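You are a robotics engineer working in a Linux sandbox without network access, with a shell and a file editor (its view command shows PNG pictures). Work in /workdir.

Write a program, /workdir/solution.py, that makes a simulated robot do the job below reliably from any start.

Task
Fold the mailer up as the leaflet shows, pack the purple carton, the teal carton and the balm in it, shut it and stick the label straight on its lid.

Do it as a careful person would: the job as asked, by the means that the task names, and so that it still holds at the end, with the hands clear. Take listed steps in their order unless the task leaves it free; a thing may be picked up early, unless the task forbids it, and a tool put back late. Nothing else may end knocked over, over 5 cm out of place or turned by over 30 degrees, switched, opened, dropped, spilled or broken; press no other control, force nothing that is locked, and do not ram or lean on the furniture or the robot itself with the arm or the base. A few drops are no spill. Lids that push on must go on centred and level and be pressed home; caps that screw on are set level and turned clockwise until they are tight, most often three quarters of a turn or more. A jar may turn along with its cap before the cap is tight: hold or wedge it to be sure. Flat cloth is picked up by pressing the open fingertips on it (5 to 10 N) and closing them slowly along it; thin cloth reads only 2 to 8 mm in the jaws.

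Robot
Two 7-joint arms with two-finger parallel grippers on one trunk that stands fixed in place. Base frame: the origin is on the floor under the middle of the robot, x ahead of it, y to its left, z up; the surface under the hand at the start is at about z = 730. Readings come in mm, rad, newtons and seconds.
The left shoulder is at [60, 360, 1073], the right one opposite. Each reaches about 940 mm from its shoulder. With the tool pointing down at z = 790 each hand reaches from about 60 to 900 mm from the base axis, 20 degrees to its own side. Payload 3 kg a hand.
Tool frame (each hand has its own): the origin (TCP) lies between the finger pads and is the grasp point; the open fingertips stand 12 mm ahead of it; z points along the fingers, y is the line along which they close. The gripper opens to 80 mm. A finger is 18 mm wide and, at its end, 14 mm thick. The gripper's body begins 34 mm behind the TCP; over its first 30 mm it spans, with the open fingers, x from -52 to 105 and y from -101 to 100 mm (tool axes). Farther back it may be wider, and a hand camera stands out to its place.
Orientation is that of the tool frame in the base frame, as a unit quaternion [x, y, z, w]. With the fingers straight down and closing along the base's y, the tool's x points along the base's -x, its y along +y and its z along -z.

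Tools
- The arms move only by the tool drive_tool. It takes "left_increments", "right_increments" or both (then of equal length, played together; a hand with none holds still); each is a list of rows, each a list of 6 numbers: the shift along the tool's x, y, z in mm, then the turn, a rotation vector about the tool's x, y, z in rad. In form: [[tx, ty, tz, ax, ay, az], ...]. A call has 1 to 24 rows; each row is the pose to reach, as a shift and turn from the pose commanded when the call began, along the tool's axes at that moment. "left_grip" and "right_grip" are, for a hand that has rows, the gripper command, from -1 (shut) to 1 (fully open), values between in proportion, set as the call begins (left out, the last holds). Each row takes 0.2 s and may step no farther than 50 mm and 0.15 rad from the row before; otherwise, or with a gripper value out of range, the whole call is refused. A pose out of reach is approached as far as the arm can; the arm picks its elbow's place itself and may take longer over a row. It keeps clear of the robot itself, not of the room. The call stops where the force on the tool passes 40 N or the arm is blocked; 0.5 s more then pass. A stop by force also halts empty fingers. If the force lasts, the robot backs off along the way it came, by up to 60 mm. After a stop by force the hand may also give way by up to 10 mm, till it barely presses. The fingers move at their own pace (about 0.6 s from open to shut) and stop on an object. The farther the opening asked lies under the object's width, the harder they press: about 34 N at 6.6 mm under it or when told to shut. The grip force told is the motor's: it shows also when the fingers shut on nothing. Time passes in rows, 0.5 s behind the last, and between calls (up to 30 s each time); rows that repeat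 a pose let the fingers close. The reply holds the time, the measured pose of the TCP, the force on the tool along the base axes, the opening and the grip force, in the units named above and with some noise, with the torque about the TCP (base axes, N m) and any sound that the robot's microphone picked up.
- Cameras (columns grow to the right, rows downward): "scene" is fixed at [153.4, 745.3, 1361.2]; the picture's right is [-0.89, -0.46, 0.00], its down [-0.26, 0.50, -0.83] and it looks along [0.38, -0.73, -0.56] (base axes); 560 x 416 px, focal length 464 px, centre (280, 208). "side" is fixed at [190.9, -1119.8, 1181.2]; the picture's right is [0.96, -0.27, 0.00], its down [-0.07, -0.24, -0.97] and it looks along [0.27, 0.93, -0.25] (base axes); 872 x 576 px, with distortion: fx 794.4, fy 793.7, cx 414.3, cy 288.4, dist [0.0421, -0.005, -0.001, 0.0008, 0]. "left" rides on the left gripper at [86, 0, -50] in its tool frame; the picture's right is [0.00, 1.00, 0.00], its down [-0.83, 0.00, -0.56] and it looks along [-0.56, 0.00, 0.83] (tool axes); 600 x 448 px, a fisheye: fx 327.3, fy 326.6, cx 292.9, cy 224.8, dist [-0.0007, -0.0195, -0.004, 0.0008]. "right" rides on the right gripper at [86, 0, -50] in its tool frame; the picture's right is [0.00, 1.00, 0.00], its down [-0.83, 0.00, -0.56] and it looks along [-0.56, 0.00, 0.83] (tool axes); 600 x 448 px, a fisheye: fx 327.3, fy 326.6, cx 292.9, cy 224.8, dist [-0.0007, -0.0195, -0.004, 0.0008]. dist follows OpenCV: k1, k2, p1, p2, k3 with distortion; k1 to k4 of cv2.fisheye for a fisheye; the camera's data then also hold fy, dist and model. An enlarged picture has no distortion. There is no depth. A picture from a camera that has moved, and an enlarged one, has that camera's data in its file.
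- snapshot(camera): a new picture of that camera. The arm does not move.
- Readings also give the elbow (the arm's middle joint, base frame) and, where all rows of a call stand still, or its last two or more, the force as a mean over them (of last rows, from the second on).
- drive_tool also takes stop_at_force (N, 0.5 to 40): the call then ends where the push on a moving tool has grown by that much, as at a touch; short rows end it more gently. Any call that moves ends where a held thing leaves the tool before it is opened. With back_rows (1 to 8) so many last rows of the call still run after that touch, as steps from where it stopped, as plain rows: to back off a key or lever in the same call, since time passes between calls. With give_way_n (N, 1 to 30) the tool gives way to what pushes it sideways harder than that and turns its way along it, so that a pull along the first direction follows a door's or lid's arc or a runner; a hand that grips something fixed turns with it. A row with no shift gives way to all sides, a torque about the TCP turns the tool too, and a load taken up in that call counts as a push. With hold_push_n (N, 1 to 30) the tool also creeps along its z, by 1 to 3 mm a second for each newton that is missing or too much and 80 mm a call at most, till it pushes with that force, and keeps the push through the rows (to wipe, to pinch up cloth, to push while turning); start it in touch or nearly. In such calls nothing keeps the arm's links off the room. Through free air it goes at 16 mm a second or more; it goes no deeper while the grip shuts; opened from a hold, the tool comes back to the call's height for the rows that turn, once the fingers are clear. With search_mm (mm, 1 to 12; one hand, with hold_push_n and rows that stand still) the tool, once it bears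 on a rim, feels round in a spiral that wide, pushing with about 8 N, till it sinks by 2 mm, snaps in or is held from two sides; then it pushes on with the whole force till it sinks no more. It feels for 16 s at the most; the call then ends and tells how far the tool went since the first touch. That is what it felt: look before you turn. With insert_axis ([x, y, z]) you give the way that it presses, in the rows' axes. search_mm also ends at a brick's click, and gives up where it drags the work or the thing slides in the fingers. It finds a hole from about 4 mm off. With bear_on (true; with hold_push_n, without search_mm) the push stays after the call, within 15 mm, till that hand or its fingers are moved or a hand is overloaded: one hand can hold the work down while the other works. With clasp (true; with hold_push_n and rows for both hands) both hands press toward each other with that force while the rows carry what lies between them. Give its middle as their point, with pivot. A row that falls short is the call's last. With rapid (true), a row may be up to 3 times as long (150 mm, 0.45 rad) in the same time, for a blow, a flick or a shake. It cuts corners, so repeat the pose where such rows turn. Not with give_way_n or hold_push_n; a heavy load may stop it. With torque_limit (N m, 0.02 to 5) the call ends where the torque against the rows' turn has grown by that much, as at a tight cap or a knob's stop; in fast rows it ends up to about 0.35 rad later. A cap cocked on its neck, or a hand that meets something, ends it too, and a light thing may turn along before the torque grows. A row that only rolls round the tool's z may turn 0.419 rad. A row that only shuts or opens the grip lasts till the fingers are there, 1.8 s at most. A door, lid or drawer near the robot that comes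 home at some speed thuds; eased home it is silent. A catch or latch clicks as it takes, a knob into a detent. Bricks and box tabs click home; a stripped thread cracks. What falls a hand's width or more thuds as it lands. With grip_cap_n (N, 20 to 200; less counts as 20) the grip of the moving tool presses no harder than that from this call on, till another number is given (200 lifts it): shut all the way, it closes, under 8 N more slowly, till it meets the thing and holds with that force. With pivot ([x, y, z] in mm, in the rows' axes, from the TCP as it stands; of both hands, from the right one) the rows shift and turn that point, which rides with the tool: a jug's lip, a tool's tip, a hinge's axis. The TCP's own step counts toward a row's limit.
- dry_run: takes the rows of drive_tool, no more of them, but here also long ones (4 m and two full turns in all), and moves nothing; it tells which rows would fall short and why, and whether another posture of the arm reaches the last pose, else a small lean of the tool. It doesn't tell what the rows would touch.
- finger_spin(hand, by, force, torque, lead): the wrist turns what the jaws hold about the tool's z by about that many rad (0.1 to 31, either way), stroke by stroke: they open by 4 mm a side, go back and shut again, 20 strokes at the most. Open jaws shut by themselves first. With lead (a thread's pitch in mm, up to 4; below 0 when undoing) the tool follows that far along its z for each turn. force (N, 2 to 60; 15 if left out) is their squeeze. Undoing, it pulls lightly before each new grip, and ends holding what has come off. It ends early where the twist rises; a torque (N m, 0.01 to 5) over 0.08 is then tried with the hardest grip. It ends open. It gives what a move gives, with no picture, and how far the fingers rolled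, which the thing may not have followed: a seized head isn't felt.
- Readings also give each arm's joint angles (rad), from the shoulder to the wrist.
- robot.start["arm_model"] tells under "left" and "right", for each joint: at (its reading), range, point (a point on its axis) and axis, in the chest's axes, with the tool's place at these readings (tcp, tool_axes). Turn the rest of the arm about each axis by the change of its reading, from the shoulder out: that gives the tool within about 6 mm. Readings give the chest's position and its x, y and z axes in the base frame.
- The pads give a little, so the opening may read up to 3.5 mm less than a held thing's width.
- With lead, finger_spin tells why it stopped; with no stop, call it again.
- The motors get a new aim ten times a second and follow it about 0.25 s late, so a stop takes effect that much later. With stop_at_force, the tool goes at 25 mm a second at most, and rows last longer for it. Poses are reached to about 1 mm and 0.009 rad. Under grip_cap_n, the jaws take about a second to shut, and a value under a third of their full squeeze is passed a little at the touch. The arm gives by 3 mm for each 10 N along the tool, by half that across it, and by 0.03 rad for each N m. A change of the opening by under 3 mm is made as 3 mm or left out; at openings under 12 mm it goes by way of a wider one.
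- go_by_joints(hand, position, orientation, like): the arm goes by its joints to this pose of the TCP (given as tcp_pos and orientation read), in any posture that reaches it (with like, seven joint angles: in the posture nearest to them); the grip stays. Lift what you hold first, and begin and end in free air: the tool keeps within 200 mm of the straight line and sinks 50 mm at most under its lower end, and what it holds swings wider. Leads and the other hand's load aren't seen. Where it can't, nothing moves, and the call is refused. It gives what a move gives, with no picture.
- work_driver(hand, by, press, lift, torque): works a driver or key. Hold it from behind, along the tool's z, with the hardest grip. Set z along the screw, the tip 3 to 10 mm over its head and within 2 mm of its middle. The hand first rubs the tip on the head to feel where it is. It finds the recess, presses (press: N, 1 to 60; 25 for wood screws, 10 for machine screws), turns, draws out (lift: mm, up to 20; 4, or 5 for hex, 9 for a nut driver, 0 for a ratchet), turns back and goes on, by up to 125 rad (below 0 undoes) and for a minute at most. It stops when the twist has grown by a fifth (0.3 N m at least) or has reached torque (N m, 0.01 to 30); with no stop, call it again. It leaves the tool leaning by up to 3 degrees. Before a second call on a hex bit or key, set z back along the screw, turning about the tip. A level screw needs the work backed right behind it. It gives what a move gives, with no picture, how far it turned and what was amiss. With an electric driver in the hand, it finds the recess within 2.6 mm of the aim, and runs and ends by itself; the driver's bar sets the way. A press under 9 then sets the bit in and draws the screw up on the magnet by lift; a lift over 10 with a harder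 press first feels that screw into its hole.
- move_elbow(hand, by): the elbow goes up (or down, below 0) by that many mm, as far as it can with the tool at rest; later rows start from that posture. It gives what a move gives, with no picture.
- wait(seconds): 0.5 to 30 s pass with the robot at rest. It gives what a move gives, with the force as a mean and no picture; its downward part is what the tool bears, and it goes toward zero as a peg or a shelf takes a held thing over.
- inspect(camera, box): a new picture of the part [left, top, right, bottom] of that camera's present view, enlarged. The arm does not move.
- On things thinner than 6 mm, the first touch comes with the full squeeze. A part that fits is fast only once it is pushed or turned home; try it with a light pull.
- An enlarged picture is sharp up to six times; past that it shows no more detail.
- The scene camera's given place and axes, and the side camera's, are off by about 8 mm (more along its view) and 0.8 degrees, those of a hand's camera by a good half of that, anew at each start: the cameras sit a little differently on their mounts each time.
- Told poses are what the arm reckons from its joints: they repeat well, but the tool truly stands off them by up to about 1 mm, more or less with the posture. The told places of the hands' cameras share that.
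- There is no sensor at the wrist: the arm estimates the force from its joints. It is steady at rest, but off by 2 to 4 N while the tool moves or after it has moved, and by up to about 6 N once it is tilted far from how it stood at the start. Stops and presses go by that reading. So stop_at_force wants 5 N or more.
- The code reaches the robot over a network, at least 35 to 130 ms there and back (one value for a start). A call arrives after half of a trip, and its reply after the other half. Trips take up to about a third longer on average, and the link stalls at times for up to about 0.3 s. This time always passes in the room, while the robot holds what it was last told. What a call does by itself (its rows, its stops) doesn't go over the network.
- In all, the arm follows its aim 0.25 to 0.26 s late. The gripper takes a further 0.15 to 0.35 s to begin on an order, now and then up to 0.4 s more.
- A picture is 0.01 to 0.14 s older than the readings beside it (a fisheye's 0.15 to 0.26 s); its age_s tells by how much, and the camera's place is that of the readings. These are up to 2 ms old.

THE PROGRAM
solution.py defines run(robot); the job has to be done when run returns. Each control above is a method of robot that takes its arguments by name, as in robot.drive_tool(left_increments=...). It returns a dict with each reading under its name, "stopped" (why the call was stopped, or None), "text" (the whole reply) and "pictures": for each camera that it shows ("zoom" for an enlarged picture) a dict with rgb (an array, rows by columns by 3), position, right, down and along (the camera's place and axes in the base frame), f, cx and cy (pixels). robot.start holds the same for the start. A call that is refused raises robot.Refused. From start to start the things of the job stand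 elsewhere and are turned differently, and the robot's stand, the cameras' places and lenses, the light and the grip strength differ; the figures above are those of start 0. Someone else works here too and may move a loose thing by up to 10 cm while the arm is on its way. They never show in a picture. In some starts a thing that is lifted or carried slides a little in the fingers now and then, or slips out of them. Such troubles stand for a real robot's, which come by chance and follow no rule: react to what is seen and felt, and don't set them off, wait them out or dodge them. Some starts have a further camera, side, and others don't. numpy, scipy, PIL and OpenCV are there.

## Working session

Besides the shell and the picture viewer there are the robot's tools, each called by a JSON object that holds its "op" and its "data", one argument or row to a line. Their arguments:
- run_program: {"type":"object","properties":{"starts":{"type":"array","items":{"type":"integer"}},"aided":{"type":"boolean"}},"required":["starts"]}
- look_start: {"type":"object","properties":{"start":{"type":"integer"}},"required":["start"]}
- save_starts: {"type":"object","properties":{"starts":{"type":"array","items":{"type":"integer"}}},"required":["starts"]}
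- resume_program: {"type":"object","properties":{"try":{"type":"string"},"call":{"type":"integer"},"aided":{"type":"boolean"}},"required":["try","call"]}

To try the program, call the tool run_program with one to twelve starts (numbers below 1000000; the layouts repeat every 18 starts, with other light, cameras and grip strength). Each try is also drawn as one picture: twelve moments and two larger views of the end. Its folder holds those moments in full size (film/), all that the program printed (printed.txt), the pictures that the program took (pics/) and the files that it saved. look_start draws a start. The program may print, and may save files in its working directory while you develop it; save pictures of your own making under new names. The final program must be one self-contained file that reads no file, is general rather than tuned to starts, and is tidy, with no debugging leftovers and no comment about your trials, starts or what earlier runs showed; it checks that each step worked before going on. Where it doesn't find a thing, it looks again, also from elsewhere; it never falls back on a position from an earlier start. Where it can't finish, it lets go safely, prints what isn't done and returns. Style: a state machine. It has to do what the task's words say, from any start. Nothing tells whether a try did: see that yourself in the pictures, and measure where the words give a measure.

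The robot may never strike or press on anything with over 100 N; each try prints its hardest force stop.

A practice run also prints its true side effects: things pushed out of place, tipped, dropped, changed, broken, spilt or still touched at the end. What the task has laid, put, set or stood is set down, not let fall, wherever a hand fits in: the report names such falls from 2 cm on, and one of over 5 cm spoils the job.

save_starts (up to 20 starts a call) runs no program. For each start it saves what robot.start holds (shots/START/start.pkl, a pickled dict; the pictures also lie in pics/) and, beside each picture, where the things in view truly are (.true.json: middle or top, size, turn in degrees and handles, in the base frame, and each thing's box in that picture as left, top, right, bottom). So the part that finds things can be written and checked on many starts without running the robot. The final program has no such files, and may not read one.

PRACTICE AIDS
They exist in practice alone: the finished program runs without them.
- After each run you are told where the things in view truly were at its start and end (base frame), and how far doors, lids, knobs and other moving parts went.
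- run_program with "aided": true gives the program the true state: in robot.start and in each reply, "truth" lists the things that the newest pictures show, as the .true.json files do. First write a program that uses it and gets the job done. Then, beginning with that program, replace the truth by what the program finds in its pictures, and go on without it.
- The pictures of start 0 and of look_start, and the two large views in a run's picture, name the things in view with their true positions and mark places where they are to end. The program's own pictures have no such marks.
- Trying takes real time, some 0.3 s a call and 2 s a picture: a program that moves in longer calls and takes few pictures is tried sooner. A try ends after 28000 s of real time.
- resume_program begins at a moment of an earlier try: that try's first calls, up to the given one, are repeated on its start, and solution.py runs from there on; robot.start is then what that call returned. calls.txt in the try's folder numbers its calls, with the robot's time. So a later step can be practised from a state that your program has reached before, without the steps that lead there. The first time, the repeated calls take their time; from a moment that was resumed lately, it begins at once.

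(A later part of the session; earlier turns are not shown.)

```bash
cd /workdir && wc -l src/*.py && cat src/a_geometry.py src/b_card.py
```

```text
  140 src/a_geometry.py
   83 src/b_card.py
  453 src/c_vision.py
  130 src/d_room.py
  157 src/e_arms.py
   77 src/f_poses.py
  781 src/g_job.py
 1821 total
"""Folds a cardboard mailer, packs three goods in it, shuts it and labels its lid.

Lengths are in mm and angles in degrees. The mailer's frame lies on the table under the middle
of its base: u points from the front wall to the lid, v to the left and z up.
"""
import math
import re
from collections import Counter
from itertools import product

import cv2
import numpy as np
from scipy.spatial.transform import Rotation

# ---------------------------------------------------------------------------------- geometry

TABLE = 730.0
LEFT, RIGHT = 1, -1
HAND = {LEFT: "left", RIGHT: "right"}
TIP = np.array([0.0, 0.0, 12.0])  # middle of the fingertips in the tool frame
FINGER = 13.2  # thickness of a fingertip
inv = np.linalg.inv


def sin(a):
    return math.sin(math.radians(a))


def cos(a):
    return math.cos(math.radians(a))


def wrap(a):
    return (a + 180) % 360 - 180


def heading(a):
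    return np.array([cos(a), sin(a)])


def bearing(way):
    return math.degrees(math.atan2(way[1], way[0]))


def unit(vector):
    return vector / np.linalg.norm(vector)


def spin(axis, a):
    """Rotation matrix of a degrees about a unit axis."""
    return cv2.Rodrigues(math.radians(a) * np.array(axis, float))[0]


def frame(place=(0, 0, 0), turn=None):
    pose = np.eye(4)
    pose[:3, 3] = place
    if turn is not None:
        pose[:3, :3] = turn
    return pose


def on_table(x, y, yaw, z=TABLE):
    return frame([x, y, z], spin((0, 0, 1), yaw))


def put(turn, point, place):
    """The pose with this orientation that has its own `point` at `place`."""
    return frame(np.asarray(place, float) - turn @ np.asarray(point, float), turn)


def about(axis, point, a):
    return put(spin(axis, a), point, point)


def up(pose, z):
    return frame([0, 0, z]) @ pose


def drawn_back(pose, distance):
    return pose @ frame([0, 0, -distance])


def downward(yaw, lean_u=0.0, lean_v=0.0):
    """Fingers down; at yaw 0 they close along v. The wrist leans toward +u and +v."""
    return spin((0, 1, 0), lean_u) @ spin((1, 0, 0), -lean_v) @ spin((0, 0, 1), yaw) @ np.diag([-1.0, 1, -1])


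def twist(pose):
    """The yaw of a hand, within the range that the wrists can turn through."""
    return (math.degrees(math.atan2(-pose[0, 1], pose[1, 1])) + 135) % 360 - 135


def moved(pose, points):
    return np.asarray(points, float) @ pose[:3, :3].T + pose[:3, 3]


def rotvec(turn):
    return Rotation.from_matrix(turn).as_rotvec()


def apart(a, b):
    """Distance and angle (rad) between two poses."""
    return np.linalg.norm(a[:3, 3] - b[:3, 3]), np.linalg.norm(rotvec(a[:3, :3].T @ b[:3, :3]))


def between(a, b, t):
    turn = cv2.Rodrigues(rotvec(a[:3, :3].T @ b[:3, :3]) * t)[0]
    return frame(a[:3, 3] + (b[:3, 3] - a[:3, 3]) * t, a[:3, :3] @ turn)


def rectangle(u0, u1, v0, v1):
    return [(u0, v0), (u1, v0), (u1, v1), (u0, v1)]


def along_outline(polygon, step):
    """Points along a polygon's sides, and the outward normal at each."""
    polygon = np.array(polygon, float)
    if cv2.contourArea(polygon.astype(np.float32), oriented=True) < 0:
        polygon = polygon[::-1]
    points, normals = [], []
    for a, b in zip(polygon, np.roll(polygon, -1, 0)):
        length = np.linalg.norm(b - a)
        n = max(1, round(length / step))
        points += [a + (b - a) * (i + 0.5) / n for i in range(n)]
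        normals += [np.array([b[1] - a[1], a[0] - b[0]]) / length] * n
    return np.array(points), np.array(normals)


def inside_outline(polygon, step, margin=0.0):
    """A grid of points that lie at least `margin` inside a polygon."""
    polygon = np.array(polygon, np.float32)
    low, high = polygon.min(0), polygon.max(0)
    axes = [np.linspace(a, b, 2 * max(1, round((b - a) / step)) + 1)[1::2] for a, b in zip(low, high)]
    return np.array([(u, v) for u in axes[0] for v in axes[1]
                     if cv2.pointPolygonTest(polygon, (float(u), float(v)), True) >= margin]).reshape(-1, 2)


def at_height(points, z):
    return np.column_stack([points, np.full(len(points), float(z))])


# ------------------------------------------------------------------------- the mailer's model

CARD = 3.0  # thickness of the board
HALF_DEPTH, HALF_WIDTH = 61.5, 98.4  # the base's hinges
EAR_HINGE, WING_HINGE, LID_HINGE, TUCK_HINGE = 95.0, 87.0, 124.0, 244.0
FRONT, BACK = -1, 1
WALL = {FRONT: "front", BACK: "back"}


class Panel:
    """A stiff piece of the blank, drawn flat, with the crease that joins it to its parent."""

    def __init__(self, parent, hinge, axis, outline):
        self.parent, self.outline = parent, outline
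        self.hinge, self.axis = np.array([*hinge, CARD / 2]), np.array([*axis, 0.0])
        self.rim, self.outward = along_outline(outline, 7)
        self.face = inside_outline(outline, 16, 3)


def cut_panels():
    notch = [(-124, 11), (-116.5, 7.5), (-113.5, 0), (-116.5, -7.5), (-124, -11)]
    tuck_side = [(244, 82.5), (278, 82), (287, 80), (294, 74.5), (298.5, 67.5), (300.5, 59)]
    ear = [(64, 95), (122, 95), (119.5, 126.5), (106.5, 151.3), (67.5, 151.3), (64, 148)]
    wing = [(126, 87), (131, 101), (142, 115), (158, 129), (177.5, 140), (219, 140), (236.5, 87)]
    inner = [(59, 168), (56.5, 227.5), (42.5, 227.5), (41.5, 230), (22.5, 230), (21.5, 227.5)]
    panels = {
        "base": Panel(None, (0, 0), (0, 0), rectangle(-HALF_DEPTH, HALF_DEPTH, -HALF_WIDTH, HALF_WIDTH)),
        "front": Panel("base", (-HALF_DEPTH, 0), (0, 1), rectangle(-124, -HALF_DEPTH, -95, 95) + notch),
        "back": Panel("base", (HALF_DEPTH, 0), (0, -1), rectangle(HALF_DEPTH, LID_HINGE, -95, 95)),
        "lid": Panel("back", (LID_HINGE, 0), (0, -1), rectangle(LID_HINGE, TUCK_HINGE, -87, 87)),
        "tuck": Panel("lid", (TUCK_HINGE, 0), (0, -1), tuck_side + [(u, -v) for u, v in tuck_side[::-1]]),
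    }
    for s in (LEFT, RIGHT):
        def flap(parent, hinge, outline):
            return Panel(parent, (0, s * hinge), (s, 0), [(u, s * v) for u, v in outline])

        for end in (FRONT, BACK):
            panels["ear", s, end] = flap(WALL[end], EAR_HINGE, [(end * u, v) for u, v in ear])
        panels["wing", s] = flap("lid", WING_HINGE, wing)
        panels["outer", s] = flap("base", HALF_WIDTH, rectangle(-63, 63, HALF_WIDTH, 161))
        panels["top", s] = flap(("outer", s), 161, rectangle(-60, 60, 161, 168))
        panels["inner", s] = flap(("top", s), 168, inner + [(-u, v) for u, v in inner[::-1]])
    return panels


PANELS = cut_panels()


def lineage(name):
    """A panel and those it hangs on, without the base."""
    return [] if name == "base" else [name] + lineage(PANELS[name].parent)


class Mailer:
    """Where the mailer lies and how far each crease is folded."""

    def __init__(self, x, y, yaw, angles=None):
        self.place = np.array([x, y, yaw], float)
        self.angles = {name: 0.0 for name in PANELS if name != "base"} | (angles or {})

    def copy(self, place=None, angles=None):
        return Mailer(*(self.place if place is None else place), self.angles | (angles or {}))

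    @property
    def pose(self):
        return on_table(*self.place)

    def frames(self):
        frames = {"base": self.pose}
        for name, panel in PANELS.items():
            if panel.parent:
                frames[name] = frames[panel.parent] @ about(panel.axis, panel.hinge, self.angles[name])
        return frames

    def surface(self):
        frames = self.frames()
        return np.vstack([moved(frames[name], at_height(p.face, CARD / 2)) for name, p in PANELS.items()])

    def rims(self):
        frames = self.frames()
        return np.vstack([moved(frames[name], at_height(p.rim, CARD / 2)) for name, p in PANELS.items()])
```

```bash
cd /workdir && cat src/e_arms.py src/f_poses.py
```

```text
# ------------------------------------------------------------------------------------- moving

STIFFNESS = 2.2  # N for each mm that an arm gives
SHOULDER = {s: np.array([60.0, 360.0 * s]) for s in HAND}
ROLLS = (0.25, 0.6, -0.3)  # rolls of the upper arm (rad), the best for keeping the wrists apart first


class Trouble(Exception):
    """A step did not go as planned."""


class Arms:
    """Drives the hands through poses given in the base frame."""

    def __init__(self, robot):
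        self.robot, self.last = robot, robot.start
        self.aim = {s: self.pose(s) for s in HAND}
        self.aimed_width = dict.fromkeys(HAND, 80)
        self.carrying, self.usual_roll = set(), ROLLS[0]

    def pose(self, s):
        turn = Rotation.from_quat(self.last[HAND[s] + "_orientation"]).as_matrix()
        return frame(self.last[HAND[s] + "_tcp_pos"], turn)

    def width(self, s):
        return self.last[HAND[s] + "_gripper_width"]

    def force(self, s):
        return np.array(self.last[HAND[s] + "_ft_force"])

    def call(self, tool, **arguments):
        try:
            self.last = getattr(self.robot, tool)(**arguments)
        except self.robot.Refused as refusal:
            raise Trouble(f"{tool} was refused: {refusal}") from None

    def wait(self, seconds):
        self.call("wait", seconds=seconds)

    def rest(self):
        """Lets the hands come to rest in free air, and takes up any offset from their aims."""
        self.wait(0.5)
        for s in HAND:
            distance, angle = apart(self.aim[s], self.pose(s))
            if distance > 1.8 or angle > 0.015:
                self.aim[s] = self.pose(s)

    def rows(self, paths, step, turn):
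        """Cuts the hands' paths into equally many short steps."""
        paths = {s: [path] if isinstance(path, np.ndarray) else list(path) for s, path in paths.items()}
        rows, previous = [], {s: self.aim[s] for s in paths}
        for k in range(max(map(len, paths.values()))):
            goal = {s: path[min(k, len(path) - 1)] for s, path in paths.items()}
            gaps = [apart(previous[s], goal[s]) for s in paths]
            n = max(1, *(math.ceil(max(distance / step, angle / turn)) for distance, angle in gaps))
            rows += [{s: between(previous[s], goal[s], i / n) for s in paths} for i in range(1, n + 1)]
            previous = goal
        return rows

    def increments(self, s, poses):
        changes = [inv(self.aim[s]) @ pose for pose in poses]
        return {HAND[s] + "_increments": [[*map(float, c[:3, 3]), *map(float, rotvec(c[:3, :3]))] for c in changes]}

    def reaches(self, s, poses):
        return "fall short" not in self.robot.dry_run(**self.increments(s, poses))["text"]

    def drive(self, rows, widths, options):
        arguments = dict(options)
        for s in rows[0]:
            arguments.update(self.increments(s, [row[s] for row in rows]))
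            if widths.get(s) is not None and s not in self.carrying:
                self.aimed_width[s] = widths[s]
                arguments[HAND[s] + "_grip"] = float(np.clip(widths[s] / 40 - 1, -1, 1))
        self.call("drive_tool", **arguments)
        self.aim.update(rows[-1])

    def move(self, paths, width=None, step=40, turn=0.14, retries=2, **options):
        """Runs one pose or a list of poses for each hand named. An overload is tried again slowly."""
        widths = width if isinstance(width, dict) else dict.fromkeys(paths, width)
        rows = self.rows(paths, step, turn)
        while rows:
            before, batch = dict(self.aim), rows[:24]
            self.drive(batch, widths, options)
            text = self.last["text"]
            if "out of reach" in text:
                self.aim.update({s: self.pose(s) for s in paths if apart(self.aim[s], self.pose(s))[0] > 12})
                raise Trouble("a pose is out of reach")
            if not self.last["stopped"]:
                rows = rows[24:]
                continue
            overload = "force on the tool passed" in text
            if "left the tool" in text:
                self.carrying.clear()
            self.aim.update({s: self.pose(s) for s in (HAND if overload else paths)})
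            if "hold_push_n" in options or "stop_at_force" in options:
                return
            row = re.search(r"row (\d+)", text)
            if not overload or not retries or not row:
                raise Trouble(f"the arm was stopped: {self.last['stopped']}")
            retries -= 1
            for s in HAND:
                if s not in paths and apart(before[s], self.aim[s])[0] > 2:
                    self.move({s: before[s]}, step=4, retries=0)
            done = int(row.group(1))
            self.move(batch[done - 1], widths, step=3, turn=0.05, retries=0, **options)
            rows = rows[done:]

    def go(self, s, path, width=None, **options):
        self.move({s: path}, width, **options)

    def both(self, path_of, width=None, **options):
        self.move({s: path_of(s) for s in HAND}, width, **options)

    def grip(self, s, width, **options):
        self.go(s, self.aim[s], width, **options)

    def press(self, s, touch, depth):
        """Presses the fingertips down, from the pose at which they just touch."""
        inward = unit(SHOULDER[s] - touch[:2, 3])
        self.go(s, up(touch, 6))
        self.go(s, [touch, frame([*(0.3 * depth * inward), -depth]) @ touch], step=3)

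    def let_go(self, s, width=30, rise=45):
        self.grip(s, width)
        clear = drawn_back(self.aim[s], 35)
        self.go(s, [clear, up(clear, rise)])

    def over(self, s, pose, height=TABLE + 200):
        """A path to a pose that keeps above the work on its way."""
        start, end = (up(p, max(0, height - p[2, 3])) for p in (self.aim[s], pose))
        middle = between(start, end, 0.5)
        if abs(twist(start) - twist(end)) > 140:
            middle[:3, :3] = downward((twist(start) + twist(end)) / 2)
        return [start, middle, end, pose]

    def swing(self, s, pose, roll=None):
        """Goes to a pose by the joints, with the elbow up and the upper arm at a roll (rad)."""
        roll = self.usual_roll if roll is None else roll
        swivel = -s * math.radians(bearing(pose[:2, 3] - SHOULDER[s]))
        goal = {"hand": HAND[s], "position": [*map(float, pose[:3, 3])],
                "orientation": [*map(float, Rotation.from_matrix(pose[:3, :3]).as_quat())],
                "like": [swivel - roll, 0, roll, 2.3, 0, 0.9, swivel + s * math.radians(twist(pose))]}
        try:
            self.call("go_by_joints", **goal)
        except Trouble:
            self.go(s, self.over(s, pose))
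            self.call("go_by_joints", **goal)
        self.aim[s] = pose if apart(pose, self.pose(s))[0] < 5 else self.pose(s)

    def roll(self, s):
        return self.last[HAND[s] + "_joint angles"][2]

    def twisted(self, s, limit):
        """Whether the upper arm has crept away from its usual roll."""
        return abs(self.roll(s) - self.usual_roll) > limit


# ---------------------------------------------------------------- poses in the mailer's frame

LID_AXIS = np.array([63.0, 64.0])  # (u, z) of the lid's crease once the box stands
LID_TOP = 64.0
GRASP_DEPTH = 11.0  # how far the fingertips reach down the sides of the goods
LABEL_BERTH = (0.0, -19.0)
BESIDE_LID = put(downward(105), TIP, [120, -210, 215])


def wall_frame(end, angle):
    """Carries what is planned on an upright front or back wall to that wall at an angle."""
    return about((0, end, 0), (end * HALF_DEPTH, 0, CARD / 2), 90 - angle)


def front_pinch(s, v, angle, lean=0.0, z=36.0):
    return wall_frame(FRONT, angle) @ put(downward(-90 * s, 0, s * lean), TIP, [-HALF_DEPTH, v, z])


def lid_frame(back, slope):
    """Carries the flat lid to where it is with the back wall at an angle and itself at a slope."""
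    return about((0, -1, 0), (HALF_DEPTH, 0, CARD / 2), back) @ about((0, -1, 0), (LID_HINGE, 0, CARD / 2), slope - back)


def side_point(outer, fold, distance):
    """(|v|, z) on the outside of the inner side wall, with the double crease folded by `fold`."""
    return ((HALF_WIDTH, CARD / 2) + 62.6 * heading(outer) + 7 * heading(outer + fold / 2)
            + distance * heading(outer + fold) + CARD / 2 * heading(outer + fold - 90))


def lid_way(opening):
    """(u, z) direction of the lid, opened by this angle."""
    return np.array([-cos(opening), sin(opening)])


def on_lid(opening, back_from_tuck):
    """(u, z) on the outside of the lid."""
    return LID_AXIS + (120 - back_from_tuck) * lid_way(opening) + CARD / 2 * lid_way(opening + 90)


def on_tuck(opening, fold, distance, outside=CARD / 2):
    """(u, z) on the tuck flap."""
    return LID_AXIS + 120 * lid_way(opening) + distance * lid_way(opening - fold) + outside * lid_way(opening - fold + 90)


def lid_finger(point, v, offset, lean=0.0):
    """The left hand, closing along u, with the tip of a finger `offset` from its middle at (u, z)."""
    return put(downward(-90, lean), [0, offset, 12], [point[0], v, point[1]])


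def label_pinch(place, slant):
    """Fingers that lean back from a label's end. They turn and shift to the left by `slant` degrees and mm."""
    return put(downward(-90, -45) @ spin((0, 1, 0), -slant), TIP, np.add(place, (0, slant, 0)))


def lowest_corner(turn):
    """The point of the shut fingertips that touches a level surface first."""
    corners = np.array([(x, y, 12) for x in (-9, 9) for y in (-FINGER, FINGER)])
    heights = corners @ turn[2]
    return corners[heights < heights.min() + 0.1].mean(0)


def sweep_of(crease, low, high, step=10):
    return [{crease: float(angle)} for angle in np.arange(low, high + 1, step)]


def back_shapes():
    """What the back wall and the lid may look like: the lid is level or droops."""
    return [{"back": a, "lid": -droop - a} for a in range(0, 91, 9) for droop in (0, 10, 18) if 4 * droop <= a]


def side_shapes(s):
    """What a side wall may look like: flat, leaning, half rolled or locked."""
    shapes = [(outer, 0, 0) for outer in range(0, 81, 10)]
    shapes += [(outer, fold / 2, fold / 2) for outer in (50, 65, 80) for fold in (30, 60, 90, 120)] + [(90, 85, 95)]
    return [dict(zip((("outer", s), ("top", s), ("inner", s)), shape)) for shape in shapes]
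```

```bash
cd /workdir && sed -n 1,420p src/g_job.py
```

```text
# ------------------------------------------------------------------------------------ the job

TRIES = 6
AJAR = 10  # the least opening of the lid that shows in the outline of the box


class Job:
    """The state machine. Each state does one step, checks it and names the state that follows."""

    def __init__(self, robot):
        self.robot, self.arms = robot, Arms(robot)
        self.mounts, self.gains = {s: np.zeros(6) for s in HAND}, {}
        self.mailer = self.room = self.heap = None
        self.goods, self.in_hand = make_goods(), None
        self.unsure = []  # lists of angles that creases may have had since they were last seen
        self.views, self.slant = [], 0

    def run(self, state=("survey",)):
        visits, troubled = Counter(), False
        while state:
            visits[state] += 1
            if visits[state] > TRIES:
                self.give_up(state)
                return
            try:
                if troubled:
                    self.recover(visits[state])
                state, troubled = self.step(state), False
            except Trouble as trouble:
                troubled = True
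                print(f"{state[0]}: {trouble}")

    def step(self, state):
        return getattr(self, state[0])(*state[1:])

    def release(self):
        """Opens the fingers, unless they carry something, and takes the hands up from the work."""
        arms = self.arms
        for s in sorted(HAND, key=lambda s: -arms.pose(s)[2, 3]):
            if arms.pose(s)[2, 3] < TABLE + 195:
                arms.grip(s, max(30, arms.width(s) + 8))
                clear = drawn_back(arms.aim[s], 50)
                path = [clear, up(clear, max(0, TABLE + 200 - clear[2, 3]))]
                try:
                    arms.go(s, path, step=25)
                except Trouble:
                    arms.call("move_elbow", hand=HAND[s], by=300)
                    arms.swing(s, self.aside(s))

    def recover(self, attempt):
        """Lets go and looks at the mailer anew; each attempt begins in another posture."""
        self.release()
        self.arms.usual_roll = ROLLS[(attempt - 1) // 2 % len(ROLLS)]
        if self.room:
            self.observe()
        self.arms.usual_roll = ROLLS[0]

    def give_up(self, state):
        try:
            if RIGHT in self.arms.carrying:
                self.put_back()
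            self.release()
        except Trouble as trouble:
            print(f"The hands could not be drawn back: {trouble}")
        print(f"Not done: {state[0].replace('_', ' ')}, and the steps after it.")

    @staticmethod
    def require(condition, trouble):
        if not condition:
            raise Trouble(trouble)

    # ------------------------------------------------------------------------------ looking

    def pictures(self, sides=(LEFT, RIGHT)):
        self.arms.rest()
        hands = {s: (self.arms.pose(s), self.arms.width(s)) for s in HAND}
        pictures = {s: self.robot.snapshot(camera=HAND[s])["pictures"][HAND[s]] for s in sides}
        return [View(picture, s, hands, self.mounts, self.gains) for s, picture in pictures.items()]

    def lookout(self, s, yaw=80, side=200, height=260):
        x, y = moved(self.mailer.pose, [40, 0, 0])[:2]
        return put(downward(-yaw * s), TIP, [np.clip(x, 450, 600), y + s * side, TABLE + height])

    @staticmethod
    def aside(s):
        return frame([480, 560 * s, TABLE + 320], downward(-50 * s))

    def withdraw(self, **where):
        """Takes both hands up and apart, to where they look at the mailer from its sides."""
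        arms, paths = self.arms, {}
        for s in sorted(HAND, key=lambda s: -arms.aim[s][2, 3]):
            goal = self.lookout(s, **where)
            if arms.twisted(s, 1.2):
                arms.go(s, arms.over(s, goal)[0])
                arms.swing(s, goal)
            path = arms.over(s, goal)[:-1]
            paths[s] = path[1:] if arms.aim[s][2, 3] > TABLE + 190 else path
        arms.move(paths, 80)
        for s in HAND:
            if arms.twisted(s, 0.22):
                arms.swing(s, arms.aim[s])

    def stand_by(self, s):
        """Takes a hand out of the other's way."""
        if apart(self.arms.aim[s], self.aside(s))[0] > 20:
            self.arms.go(s, self.arms.over(s, self.aside(s)))

    def slack(self, mailer):
        """How far each crease may be from its last known angle."""
        def lifted(name):
            return any(abs(mailer.angles[crease]) > 4 for crease in lineage(name))

        slack = {name: 6.0 if lifted(name) else 0.7 for name in mailer.angles}
        slack.update({name: 10.0 for choice in self.unsure for name in choice[0]})
        return slack

    def locate(self, views):
        """The best fit of the mailer to some views; where it is not as expected, it is searched for."""
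        def refined(guess):
            guess = best_folds(views, guess, self.unsure)
            return Fit(views, guess, self.slack(guess))

        fit = refined(self.mailer)
        if fit.share < 0.8:
            fit = max(fit, refined(search_mailer(views, self.mailer)), key=lambda f: f.share)
        return fit

    def observe(self):
        """Finds the mailer and its folds anew, from further viewpoints if need be."""
        self.views = []
        for where in ({}, {"yaw": 40, "side": 170, "height": 330}, {"yaw": 110, "side": 240, "height": 240}):
            self.withdraw(**where)
            self.views = self.views[-2:] + self.pictures()
            fit = self.locate(self.views)
            if fit.share > 0.65 and fit.doubt < 1.5:
                self.mailer, self.unsure = fit.mailer, []
                return
        raise Trouble("the mailer is not found")

    def confirm(self):
        """A last look before the hands touch the mailer: it must still lie where it was seen."""
        arms, known = self.arms, self.mailer.place

        def unmoved(mailer):
            return np.hypot(*(mailer.place - known)[:2]) < 4 and abs(mailer.place[2] - known[2]) < 2.5

        fit = Fit(self.pictures(), self.mailer, self.slack(self.mailer), reaches=(8, 5, 3, 2))
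        if sum(fit.expected.values()) < 25 or fit.share > 0.45 and unmoved(fit.mailer):
            return
        poses, widths = dict(arms.aim), dict(arms.aimed_width)
        self.observe()
        self.require(unmoved(self.mailer), "the mailer has been moved")
        arms.both(lambda s: arms.over(s, poses[s]), widths)

    def hover(self, poses, width=None, **options):
        """Brings hands from above to poses near the mailer, and makes sure that it is still there."""
        self.arms.move({s: self.arms.over(s, pose) for s, pose in poses.items()}, width, **options)
        self.confirm()

    def pinch(self, s):
        self.arms.grip(s, 0)
        self.require(self.arms.width(s) < 14, "the fingers do not close on the board")

    def angle(self, *crease):
        return self.mailer.angles[crease if len(crease) > 1 else crease[0]]

    def expect(self, angles, *choices):
        self.mailer = self.mailer.copy(angles=angles)
        self.unsure += choices

    # ------------------------------------------------------------------------------- states

    def survey(self):
        """Finds the blank, the table's edge and the label, and calibrates the hand cameras."""
        arms, views = self.arms, []
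        for x, y, yaw, lean, z in ((400, 185, 0, 14, 360), (520, 200, 80, 0, 290)):
            arms.both(lambda s: frame([x, 90 + s * y, TABLE + z], downward(-yaw * s, lean)), 80)
            views += self.pictures()
        for s in HAND:
            self.mounts[s][:] = 0
        self.mailer = Fit(views, find_blank(views), calibrate=True).mailer
        x, y = moved(self.mailer.pose, [40, 0, 0])[:2]
        for dx, dy, yaw, z in ((-50, 150, 50, 180), (70, 210, 0, 290)):
            arms.both(lambda s: frame([max(440, x + dx), min(y, 220) + s * dy, TABLE + z], downward(-yaw * s)))
            views += self.pictures()
        fit = Fit(views, self.mailer, calibrate=True, reaches=(10, 7, 5, 3, 3, 2, 2))
        self.require(fit.share > 0.6, "the blank is not found")
        edge = find_table_edge(views)
        self.require(edge, "the table's edge is not found")
        label = find_label(views, Plan(edge, 900, -500, 700, 4))
        self.require(label is not None, "the label is not found")
        self.mailer, self.room = fit.mailer, Room(edge, label)
        self.room.update(views, self.mailer)
        if not self.room.cloth_near(self.mailer):
            return ("slide_to_edge",)
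        self.heap = self.room.plan.points[self.room.cloth > 0].mean(0)
        return ("free_blank",)

    def see_cloth(self):
        arms = self.arms
        arms.go(LEFT, arms.over(LEFT, frame([*self.heap - (40, 90), TABLE + 330], downward(0, 10))), 80)
        return Cloth(*self.pictures([LEFT]), self.mailer)

    def free_blank(self):
        """Slides the blank away from a cloth that touches it."""
        contact = self.see_cloth().contact
        if not len(contact):
            return ("slide_to_edge",)
        self.drag([self.room.way_out(self.mailer, contact)])
        self.observe()
        return ("unhook_cloth", 0)

    def unhook_cloth(self, attempt):
        """If the cloth has come along, one hand holds the blank while the other folds the hem back onto its heap."""
        arms, cloth = self.arms, self.see_cloth()
        if not len(cloth.contact) or attempt == 3:
            return ("slide_to_edge",)
        point, inward = cloth.hem(RIGHT if attempt < 2 else LEFT)
        back = unit(self.heap - cloth.contact.mean(0))

        def hem(place, z):
            return put(downward(bearing(inward) % 180 - 90), TIP, [*place, TABLE + z])

        def inside(depth, z):
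            return hem(point + depth * inward, z)

        hold = put(downward(90, 0, -15), [9, 0, 12], [*cloth.contact.mean(0) - 200 * back, TABLE + CARD])
        self.hover({LEFT: inside(7, 90), RIGHT: up(hold, 90)}, {LEFT: 50, RIGHT: 80})
        arms.move({LEFT: inside(7, 20), RIGHT: up(hold, 20)}, step=15)
        arms.go(LEFT, inside(7, 0), step=4)
        arms.grip(LEFT, 0)
        arms.press(RIGHT, hold, 5)
        path = [inside(*p) for p in ((7, 14), (11, 30), (21, 42), (50, 55))] + [hem(self.heap + 80 * back, 110)]
        arms.go(LEFT, path, step=12, stop_at_force=9)
        freed = not arms.last["stopped"] and arms.width(LEFT) > 1.5
        if freed:
            arms.go(LEFT, hem(self.heap + 30 * back, 50), step=12)
        arms.grip(LEFT, 50)
        arms.both(lambda s: up(arms.aim[s], 90), step=15)
        self.observe()
        return ("slide_to_edge",) if freed else ("unhook_cloth", attempt + 1)

    def slide_to_edge(self):
        """Slides the blank square to the robot, with its front wall over the table's edge."""
        edge = self.room.edge
        for _ in range(10):
            goal = self.room.best_place("front", x_range=(edge + 80, edge + 110))
            x, y, yaw = self.mailer.place
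            overhang = edge - moved(self.mailer.pose, [-LID_HINGE, -42, 0])[0]
            if abs(wrap(yaw)) < 4 and 9 < overhang < 50 and abs(x - goal[0]) < 25 and abs(y - goal[1]) < 20:
                return ("fold_front",)
            self.drag(self.room.route(self.mailer.place, goal)[1:6])
            self.observe()
            self.room.update(self.views, self.mailer)
        raise Trouble("the blank does not follow the fingers")

    def drag(self, places):
        arms, start = self.arms, self.mailer.place
        across = spin((0, 0, 1), -start[2] - wrap(places[-1][2] - start[2]) / 2)

        def hand(s, place, z):
            return on_table(*place) @ frame([30, 0, 0], across) @ put(downward(-90 * s), TIP, [0, s * 130, z])

        self.hover({s: hand(s, start, 90) for s in HAND}, 40)
        arms.both(lambda s: hand(s, start, 10))
        arms.both(lambda s: hand(s, start, -1), step=3)
        arms.both(lambda s: [hand(s, place, -1) for place in places], step=8, turn=0.03)
        self.mailer = self.mailer.copy(places[-1])
        arms.both(lambda s: hand(s, places[-1], 60))

    def fold_front(self):
        """One hand holds the blank down; a finger of the other lifts the front wall and overbends it."""
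        if self.angle("front") > 76:
            return ("make_room", "lid", "fold_wings")
        if self.angle("front") < 12 and moved(self.mailer.pose, [-LID_HINGE, -42, 0])[0] > self.room.edge - 6:
            return ("slide_to_edge",)
        arms, box, gap, start = self.arms, self.mailer.pose, 56, max(0, self.angle("front") - 5)
        hold = box @ put(downward(-90, -2, 22), [9, 0, 12], [92, 55, 4])

        def lift(a, bite=0.0):
            depth, radius = (7, 62.5 - bite) if a <= 78 else (0, np.interp(a, [78, 110], [55.5, 46]))
            place = [-HALF_DEPTH - radius * cos(a) - 1.5 * sin(a), -42, 1.5 + radius * sin(a) - 1.5 * cos(a)]
            return box @ put(downward(90, -12, -15), [0, gap / 2, 12 - depth], place)

        self.hover({LEFT: up(hold, 80), RIGHT: up(lift(start, -8), 80)}, {LEFT: 80, RIGHT: gap})
        arms.move({LEFT: up(hold, 8), RIGHT: up(lift(start, -8), 20)})
        arms.press(LEFT, hold, 8)
        self.expect({"front": 85}, sweep_of("front", 0, 100))
        arms.go(RIGHT, [lift(start, bite) for bite in (-8, 0, 3)], step=8)
        angles = [a for a in (5, 10, 15, 20, 30, 40, 50, 60, 70, 78, 90, 100, 110, 120, 130, 152) if a > start]
        arms.go(RIGHT, [lift(a, np.interp(a, [15, 45], [3, 0])) for a in angles], step=8)
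        arms.wait(6)
        arms.go(RIGHT, [lift(a) for a in (137, 122, 107, 92)] + [lift(70, -6)], step=14)
        arms.both(lambda s: up(arms.aim[s], 90))
        self.observe()
        self.require(self.angle("front") > 76, "the front wall does not stand")
        return ("make_room", "lid", "fold_wings")

    def make_room(self, part, *then):
        """Slides the mailer by its front wall to where the next part of the job has room."""
        arms = self.arms
        for _ in range(3):
            start, goal = self.mailer.place, self.room.best_place(part)
            if np.abs(start[:2] - goal[:2]).max() < 9 and abs(wrap(start[2] - goal[2])) < 3:
                break
            pinch = front_pinch(RIGHT, -32, self.angle("front"), z=40)
            watch = self.lookout(LEFT, side=220 + max(0, goal[1] - start[1]))
            self.hover({LEFT: watch, RIGHT: up(self.mailer.pose @ pinch, 70)}, {RIGHT: 44}, grip_cap_n=200)
            arms.go(RIGHT, self.mailer.pose @ pinch, step=15)
            self.pinch(RIGHT)
            arms.go(RIGHT, on_table(*goal) @ pinch, step=10, turn=0.04)
            self.mailer = self.mailer.copy(goal)
            arms.let_go(RIGHT)
            self.observe()
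            self.room.update(self.views, self.mailer)
        return then

    def fold_wings(self):
        """Both hands squeeze the lid's wings up by their edges, then push them over."""
        arms, box, u, length, gap = self.arms, self.mailer.pose, 198, 54, 60

        def least():
            return min(self.angle("wing", s) for s in HAND)

        def edge(s, a, bite):
            place = [u, s * (WING_HINGE + (length - bite) * cos(a) + 1.5 * sin(a)), (length - bite) * sin(a) + 0.5]
            return box @ put(downward(0, 0, s * 4), [0, s * gap / 2, 12], place)

        def push(s, a, radius, lower=12.0):
            place = [u, s * (WING_HINGE + radius * cos(a) + 1.5 * sin(a)), max(1, 1.5 + radius * sin(a) - 1.5 * cos(a) - lower)]
            return box @ put(downward(-90 * s, 0, s * max(0, a - 90) * 0.2), [-9, 0, 12], place)

        if least() > 80:
            return ("fold_back",)
        if least() < 6:
            self.hover({s: up(edge(s, 0, -6), 60) for s in HAND}, gap)
            arms.both(lambda s: up(edge(s, 0, -6), 6))
            self.expect({("wing", s): 10 for s in HAND}, *(sweep_of(("wing", s), 0, 30) for s in HAND))
            arms.both(lambda s: [edge(s, 0, -6), edge(s, 0, 6.5)], step=4)
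            arms.both(lambda s: [edge(s, a, 6.5) for a in (8, 16, 24, 31)], step=5)
            arms.both(lambda s: [edge(s, 20, 1), edge(s, 12, -8), up(edge(s, 12, -8), 35)], step=12)
            self.observe()
            self.require(least() >= 6, "a wing does not rise")
            box = self.mailer.pose
        self.hover({s: up(push(s, 0, length + 6), 60) for s in HAND}, 0)
        arms.both(lambda s: up(push(s, 0, length + 6), 8))
        arms.both(lambda s: push(s, 0, length + 6), step=4)
        self.expect({("wing", s): 96 for s in HAND}, *(sweep_of(("wing", s), 0, 120, 12) for s in HAND))
        arms.both(lambda s: [push(s, a, length - bite) for a, bite in ((5, 1), (15, 2), (30, 2), (45, 1), (60, 0), (75, 0))]
                  + [push(s, a, 42, 0) for a in (90, 100, 110, 120, 130, 140, 150, 158, 162, 165, 167, 169)], step=8)
        arms.wait(2)
        arms.both(lambda s: [push(s, a, 42, 0) for a in (160, 140, 120, 100, 80)] + [up(push(s, 80, 42, 0), 40)], step=16)
        self.observe()
        self.require(least() > 80, "a wing does not stand")
        return ("fold_back",)

    def fold_back(self):
        """Breaks the creases of the back wall first, takes a new grip and then overbends them."""
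        if self.angle("back") < 6:
            self.carry_lid(25, (8, 16, 24, 32, 40, 50, 60, 70), 2, (45, 20))
        if self.angle("back") < 58:
            self.carry_lid(-27, (16, 24, 32, 40, 50, 65, 80, 100, 115, 128, 140, 150), 7, (130, 110, 90))
        self.require(self.angle("back") >= 58, "the back wall does not stand")
        return ("make_room", "sides", "fold_ears", RIGHT)

    def carry_lid(self, hold_at, forth, seconds, back):
        """One hand holds the base down; the other carries the level lid over it by a wing, and back."""
        arms, box = self.arms, self.mailer.pose
        start, slope = self.angle("back"), self.angle("back") + self.angle("lid")
        hold = box @ put(downward(0, -6), [9, 0, 12], [hold_at, -42, CARD])

        def wing(wall, lid_slope=0.0):
            return box @ lid_frame(wall, lid_slope) @ put(downward(0, 24), TIP, [LID_HINGE + 52, WING_HINGE, 19])

        self.hover({LEFT: up(wing(start, slope), 80), RIGHT: up(hold, 100)}, {LEFT: 40, RIGHT: 80})
        arms.move({LEFT: wing(start, slope), RIGHT: up(hold, 10)}, step=15)
        self.pinch(LEFT)
        arms.press(RIGHT, hold, 9)
        self.expect({"back": 0.8 * back[-1], "lid": -back[-1], ("wing", LEFT): 90}, back_shapes())
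        arms.go(LEFT, [wing(a) for a in forth if a > start], step=5)
        arms.wait(seconds)
        arms.go(LEFT, [wing(a) for a in back], step=10)
        arms.let_go(LEFT)
        arms.go(RIGHT, up(hold, 110))
        self.observe()

    def fold_ears(self, s):
        """One hand holds the far side flap down while the other twists both ears of a side in."""
        def standing_out():
            return [end for end in (FRONT, BACK) if self.angle("ear", s, end) < 72]

        if standing_out():
            arms = self.arms
            hold = self.mailer.pose @ put(downward(90 * s, 0, s * 15), [-9, 0, 12], [0, -s * 195, CARD])
            self.hover({-s: up(hold, 90)}, 80)
            arms.go(-s, up(hold, 12))
            arms.press(-s, hold, 8)
            for end in standing_out():
                self.twist_ear(s, end)
            arms.go(-s, up(hold, 110))
            self.observe()
            self.require(not standing_out(), "an ear still stands out")
        return ("fold_ears", LEFT) if s == RIGHT else ("crease_side", RIGHT)

    def twist_ear(self, s, end):
        arms, box, wall, now = self.arms, self.mailer.pose, self.angle(WALL[end]), self.angle("ear", s, end)
        yaw, lean, least = {(LEFT, BACK): (-90, 12, -15), (RIGHT, BACK): (90, 12, -15),
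                            (LEFT, FRONT): (90, 0, 14), (RIGHT, FRONT): (90, 0, -4)}[s, end]
        start = max(now, least)

        def ear(turn, wall_angle=87.0):
            swing = about((0, 0, s * end), (end * HALF_DEPTH, s * EAR_HINGE, 0), turn)
            return box @ wall_frame(end, wall_angle) @ swing @ put(
                downward(yaw, 0, s * lean), TIP, [end * HALF_DEPTH, s * (EAR_HINGE + 34), 40])

        arms.go(s, arms.over(s, up(ear(start, wall + 3), 75), TABLE + 150), 60)
        arms.go(s, ear(start, wall + 3), step=15)
        self.pinch(s)
        self.expect({("ear", s, end): 81}, sweep_of(("ear", s, end), -9, 90, 15))
```

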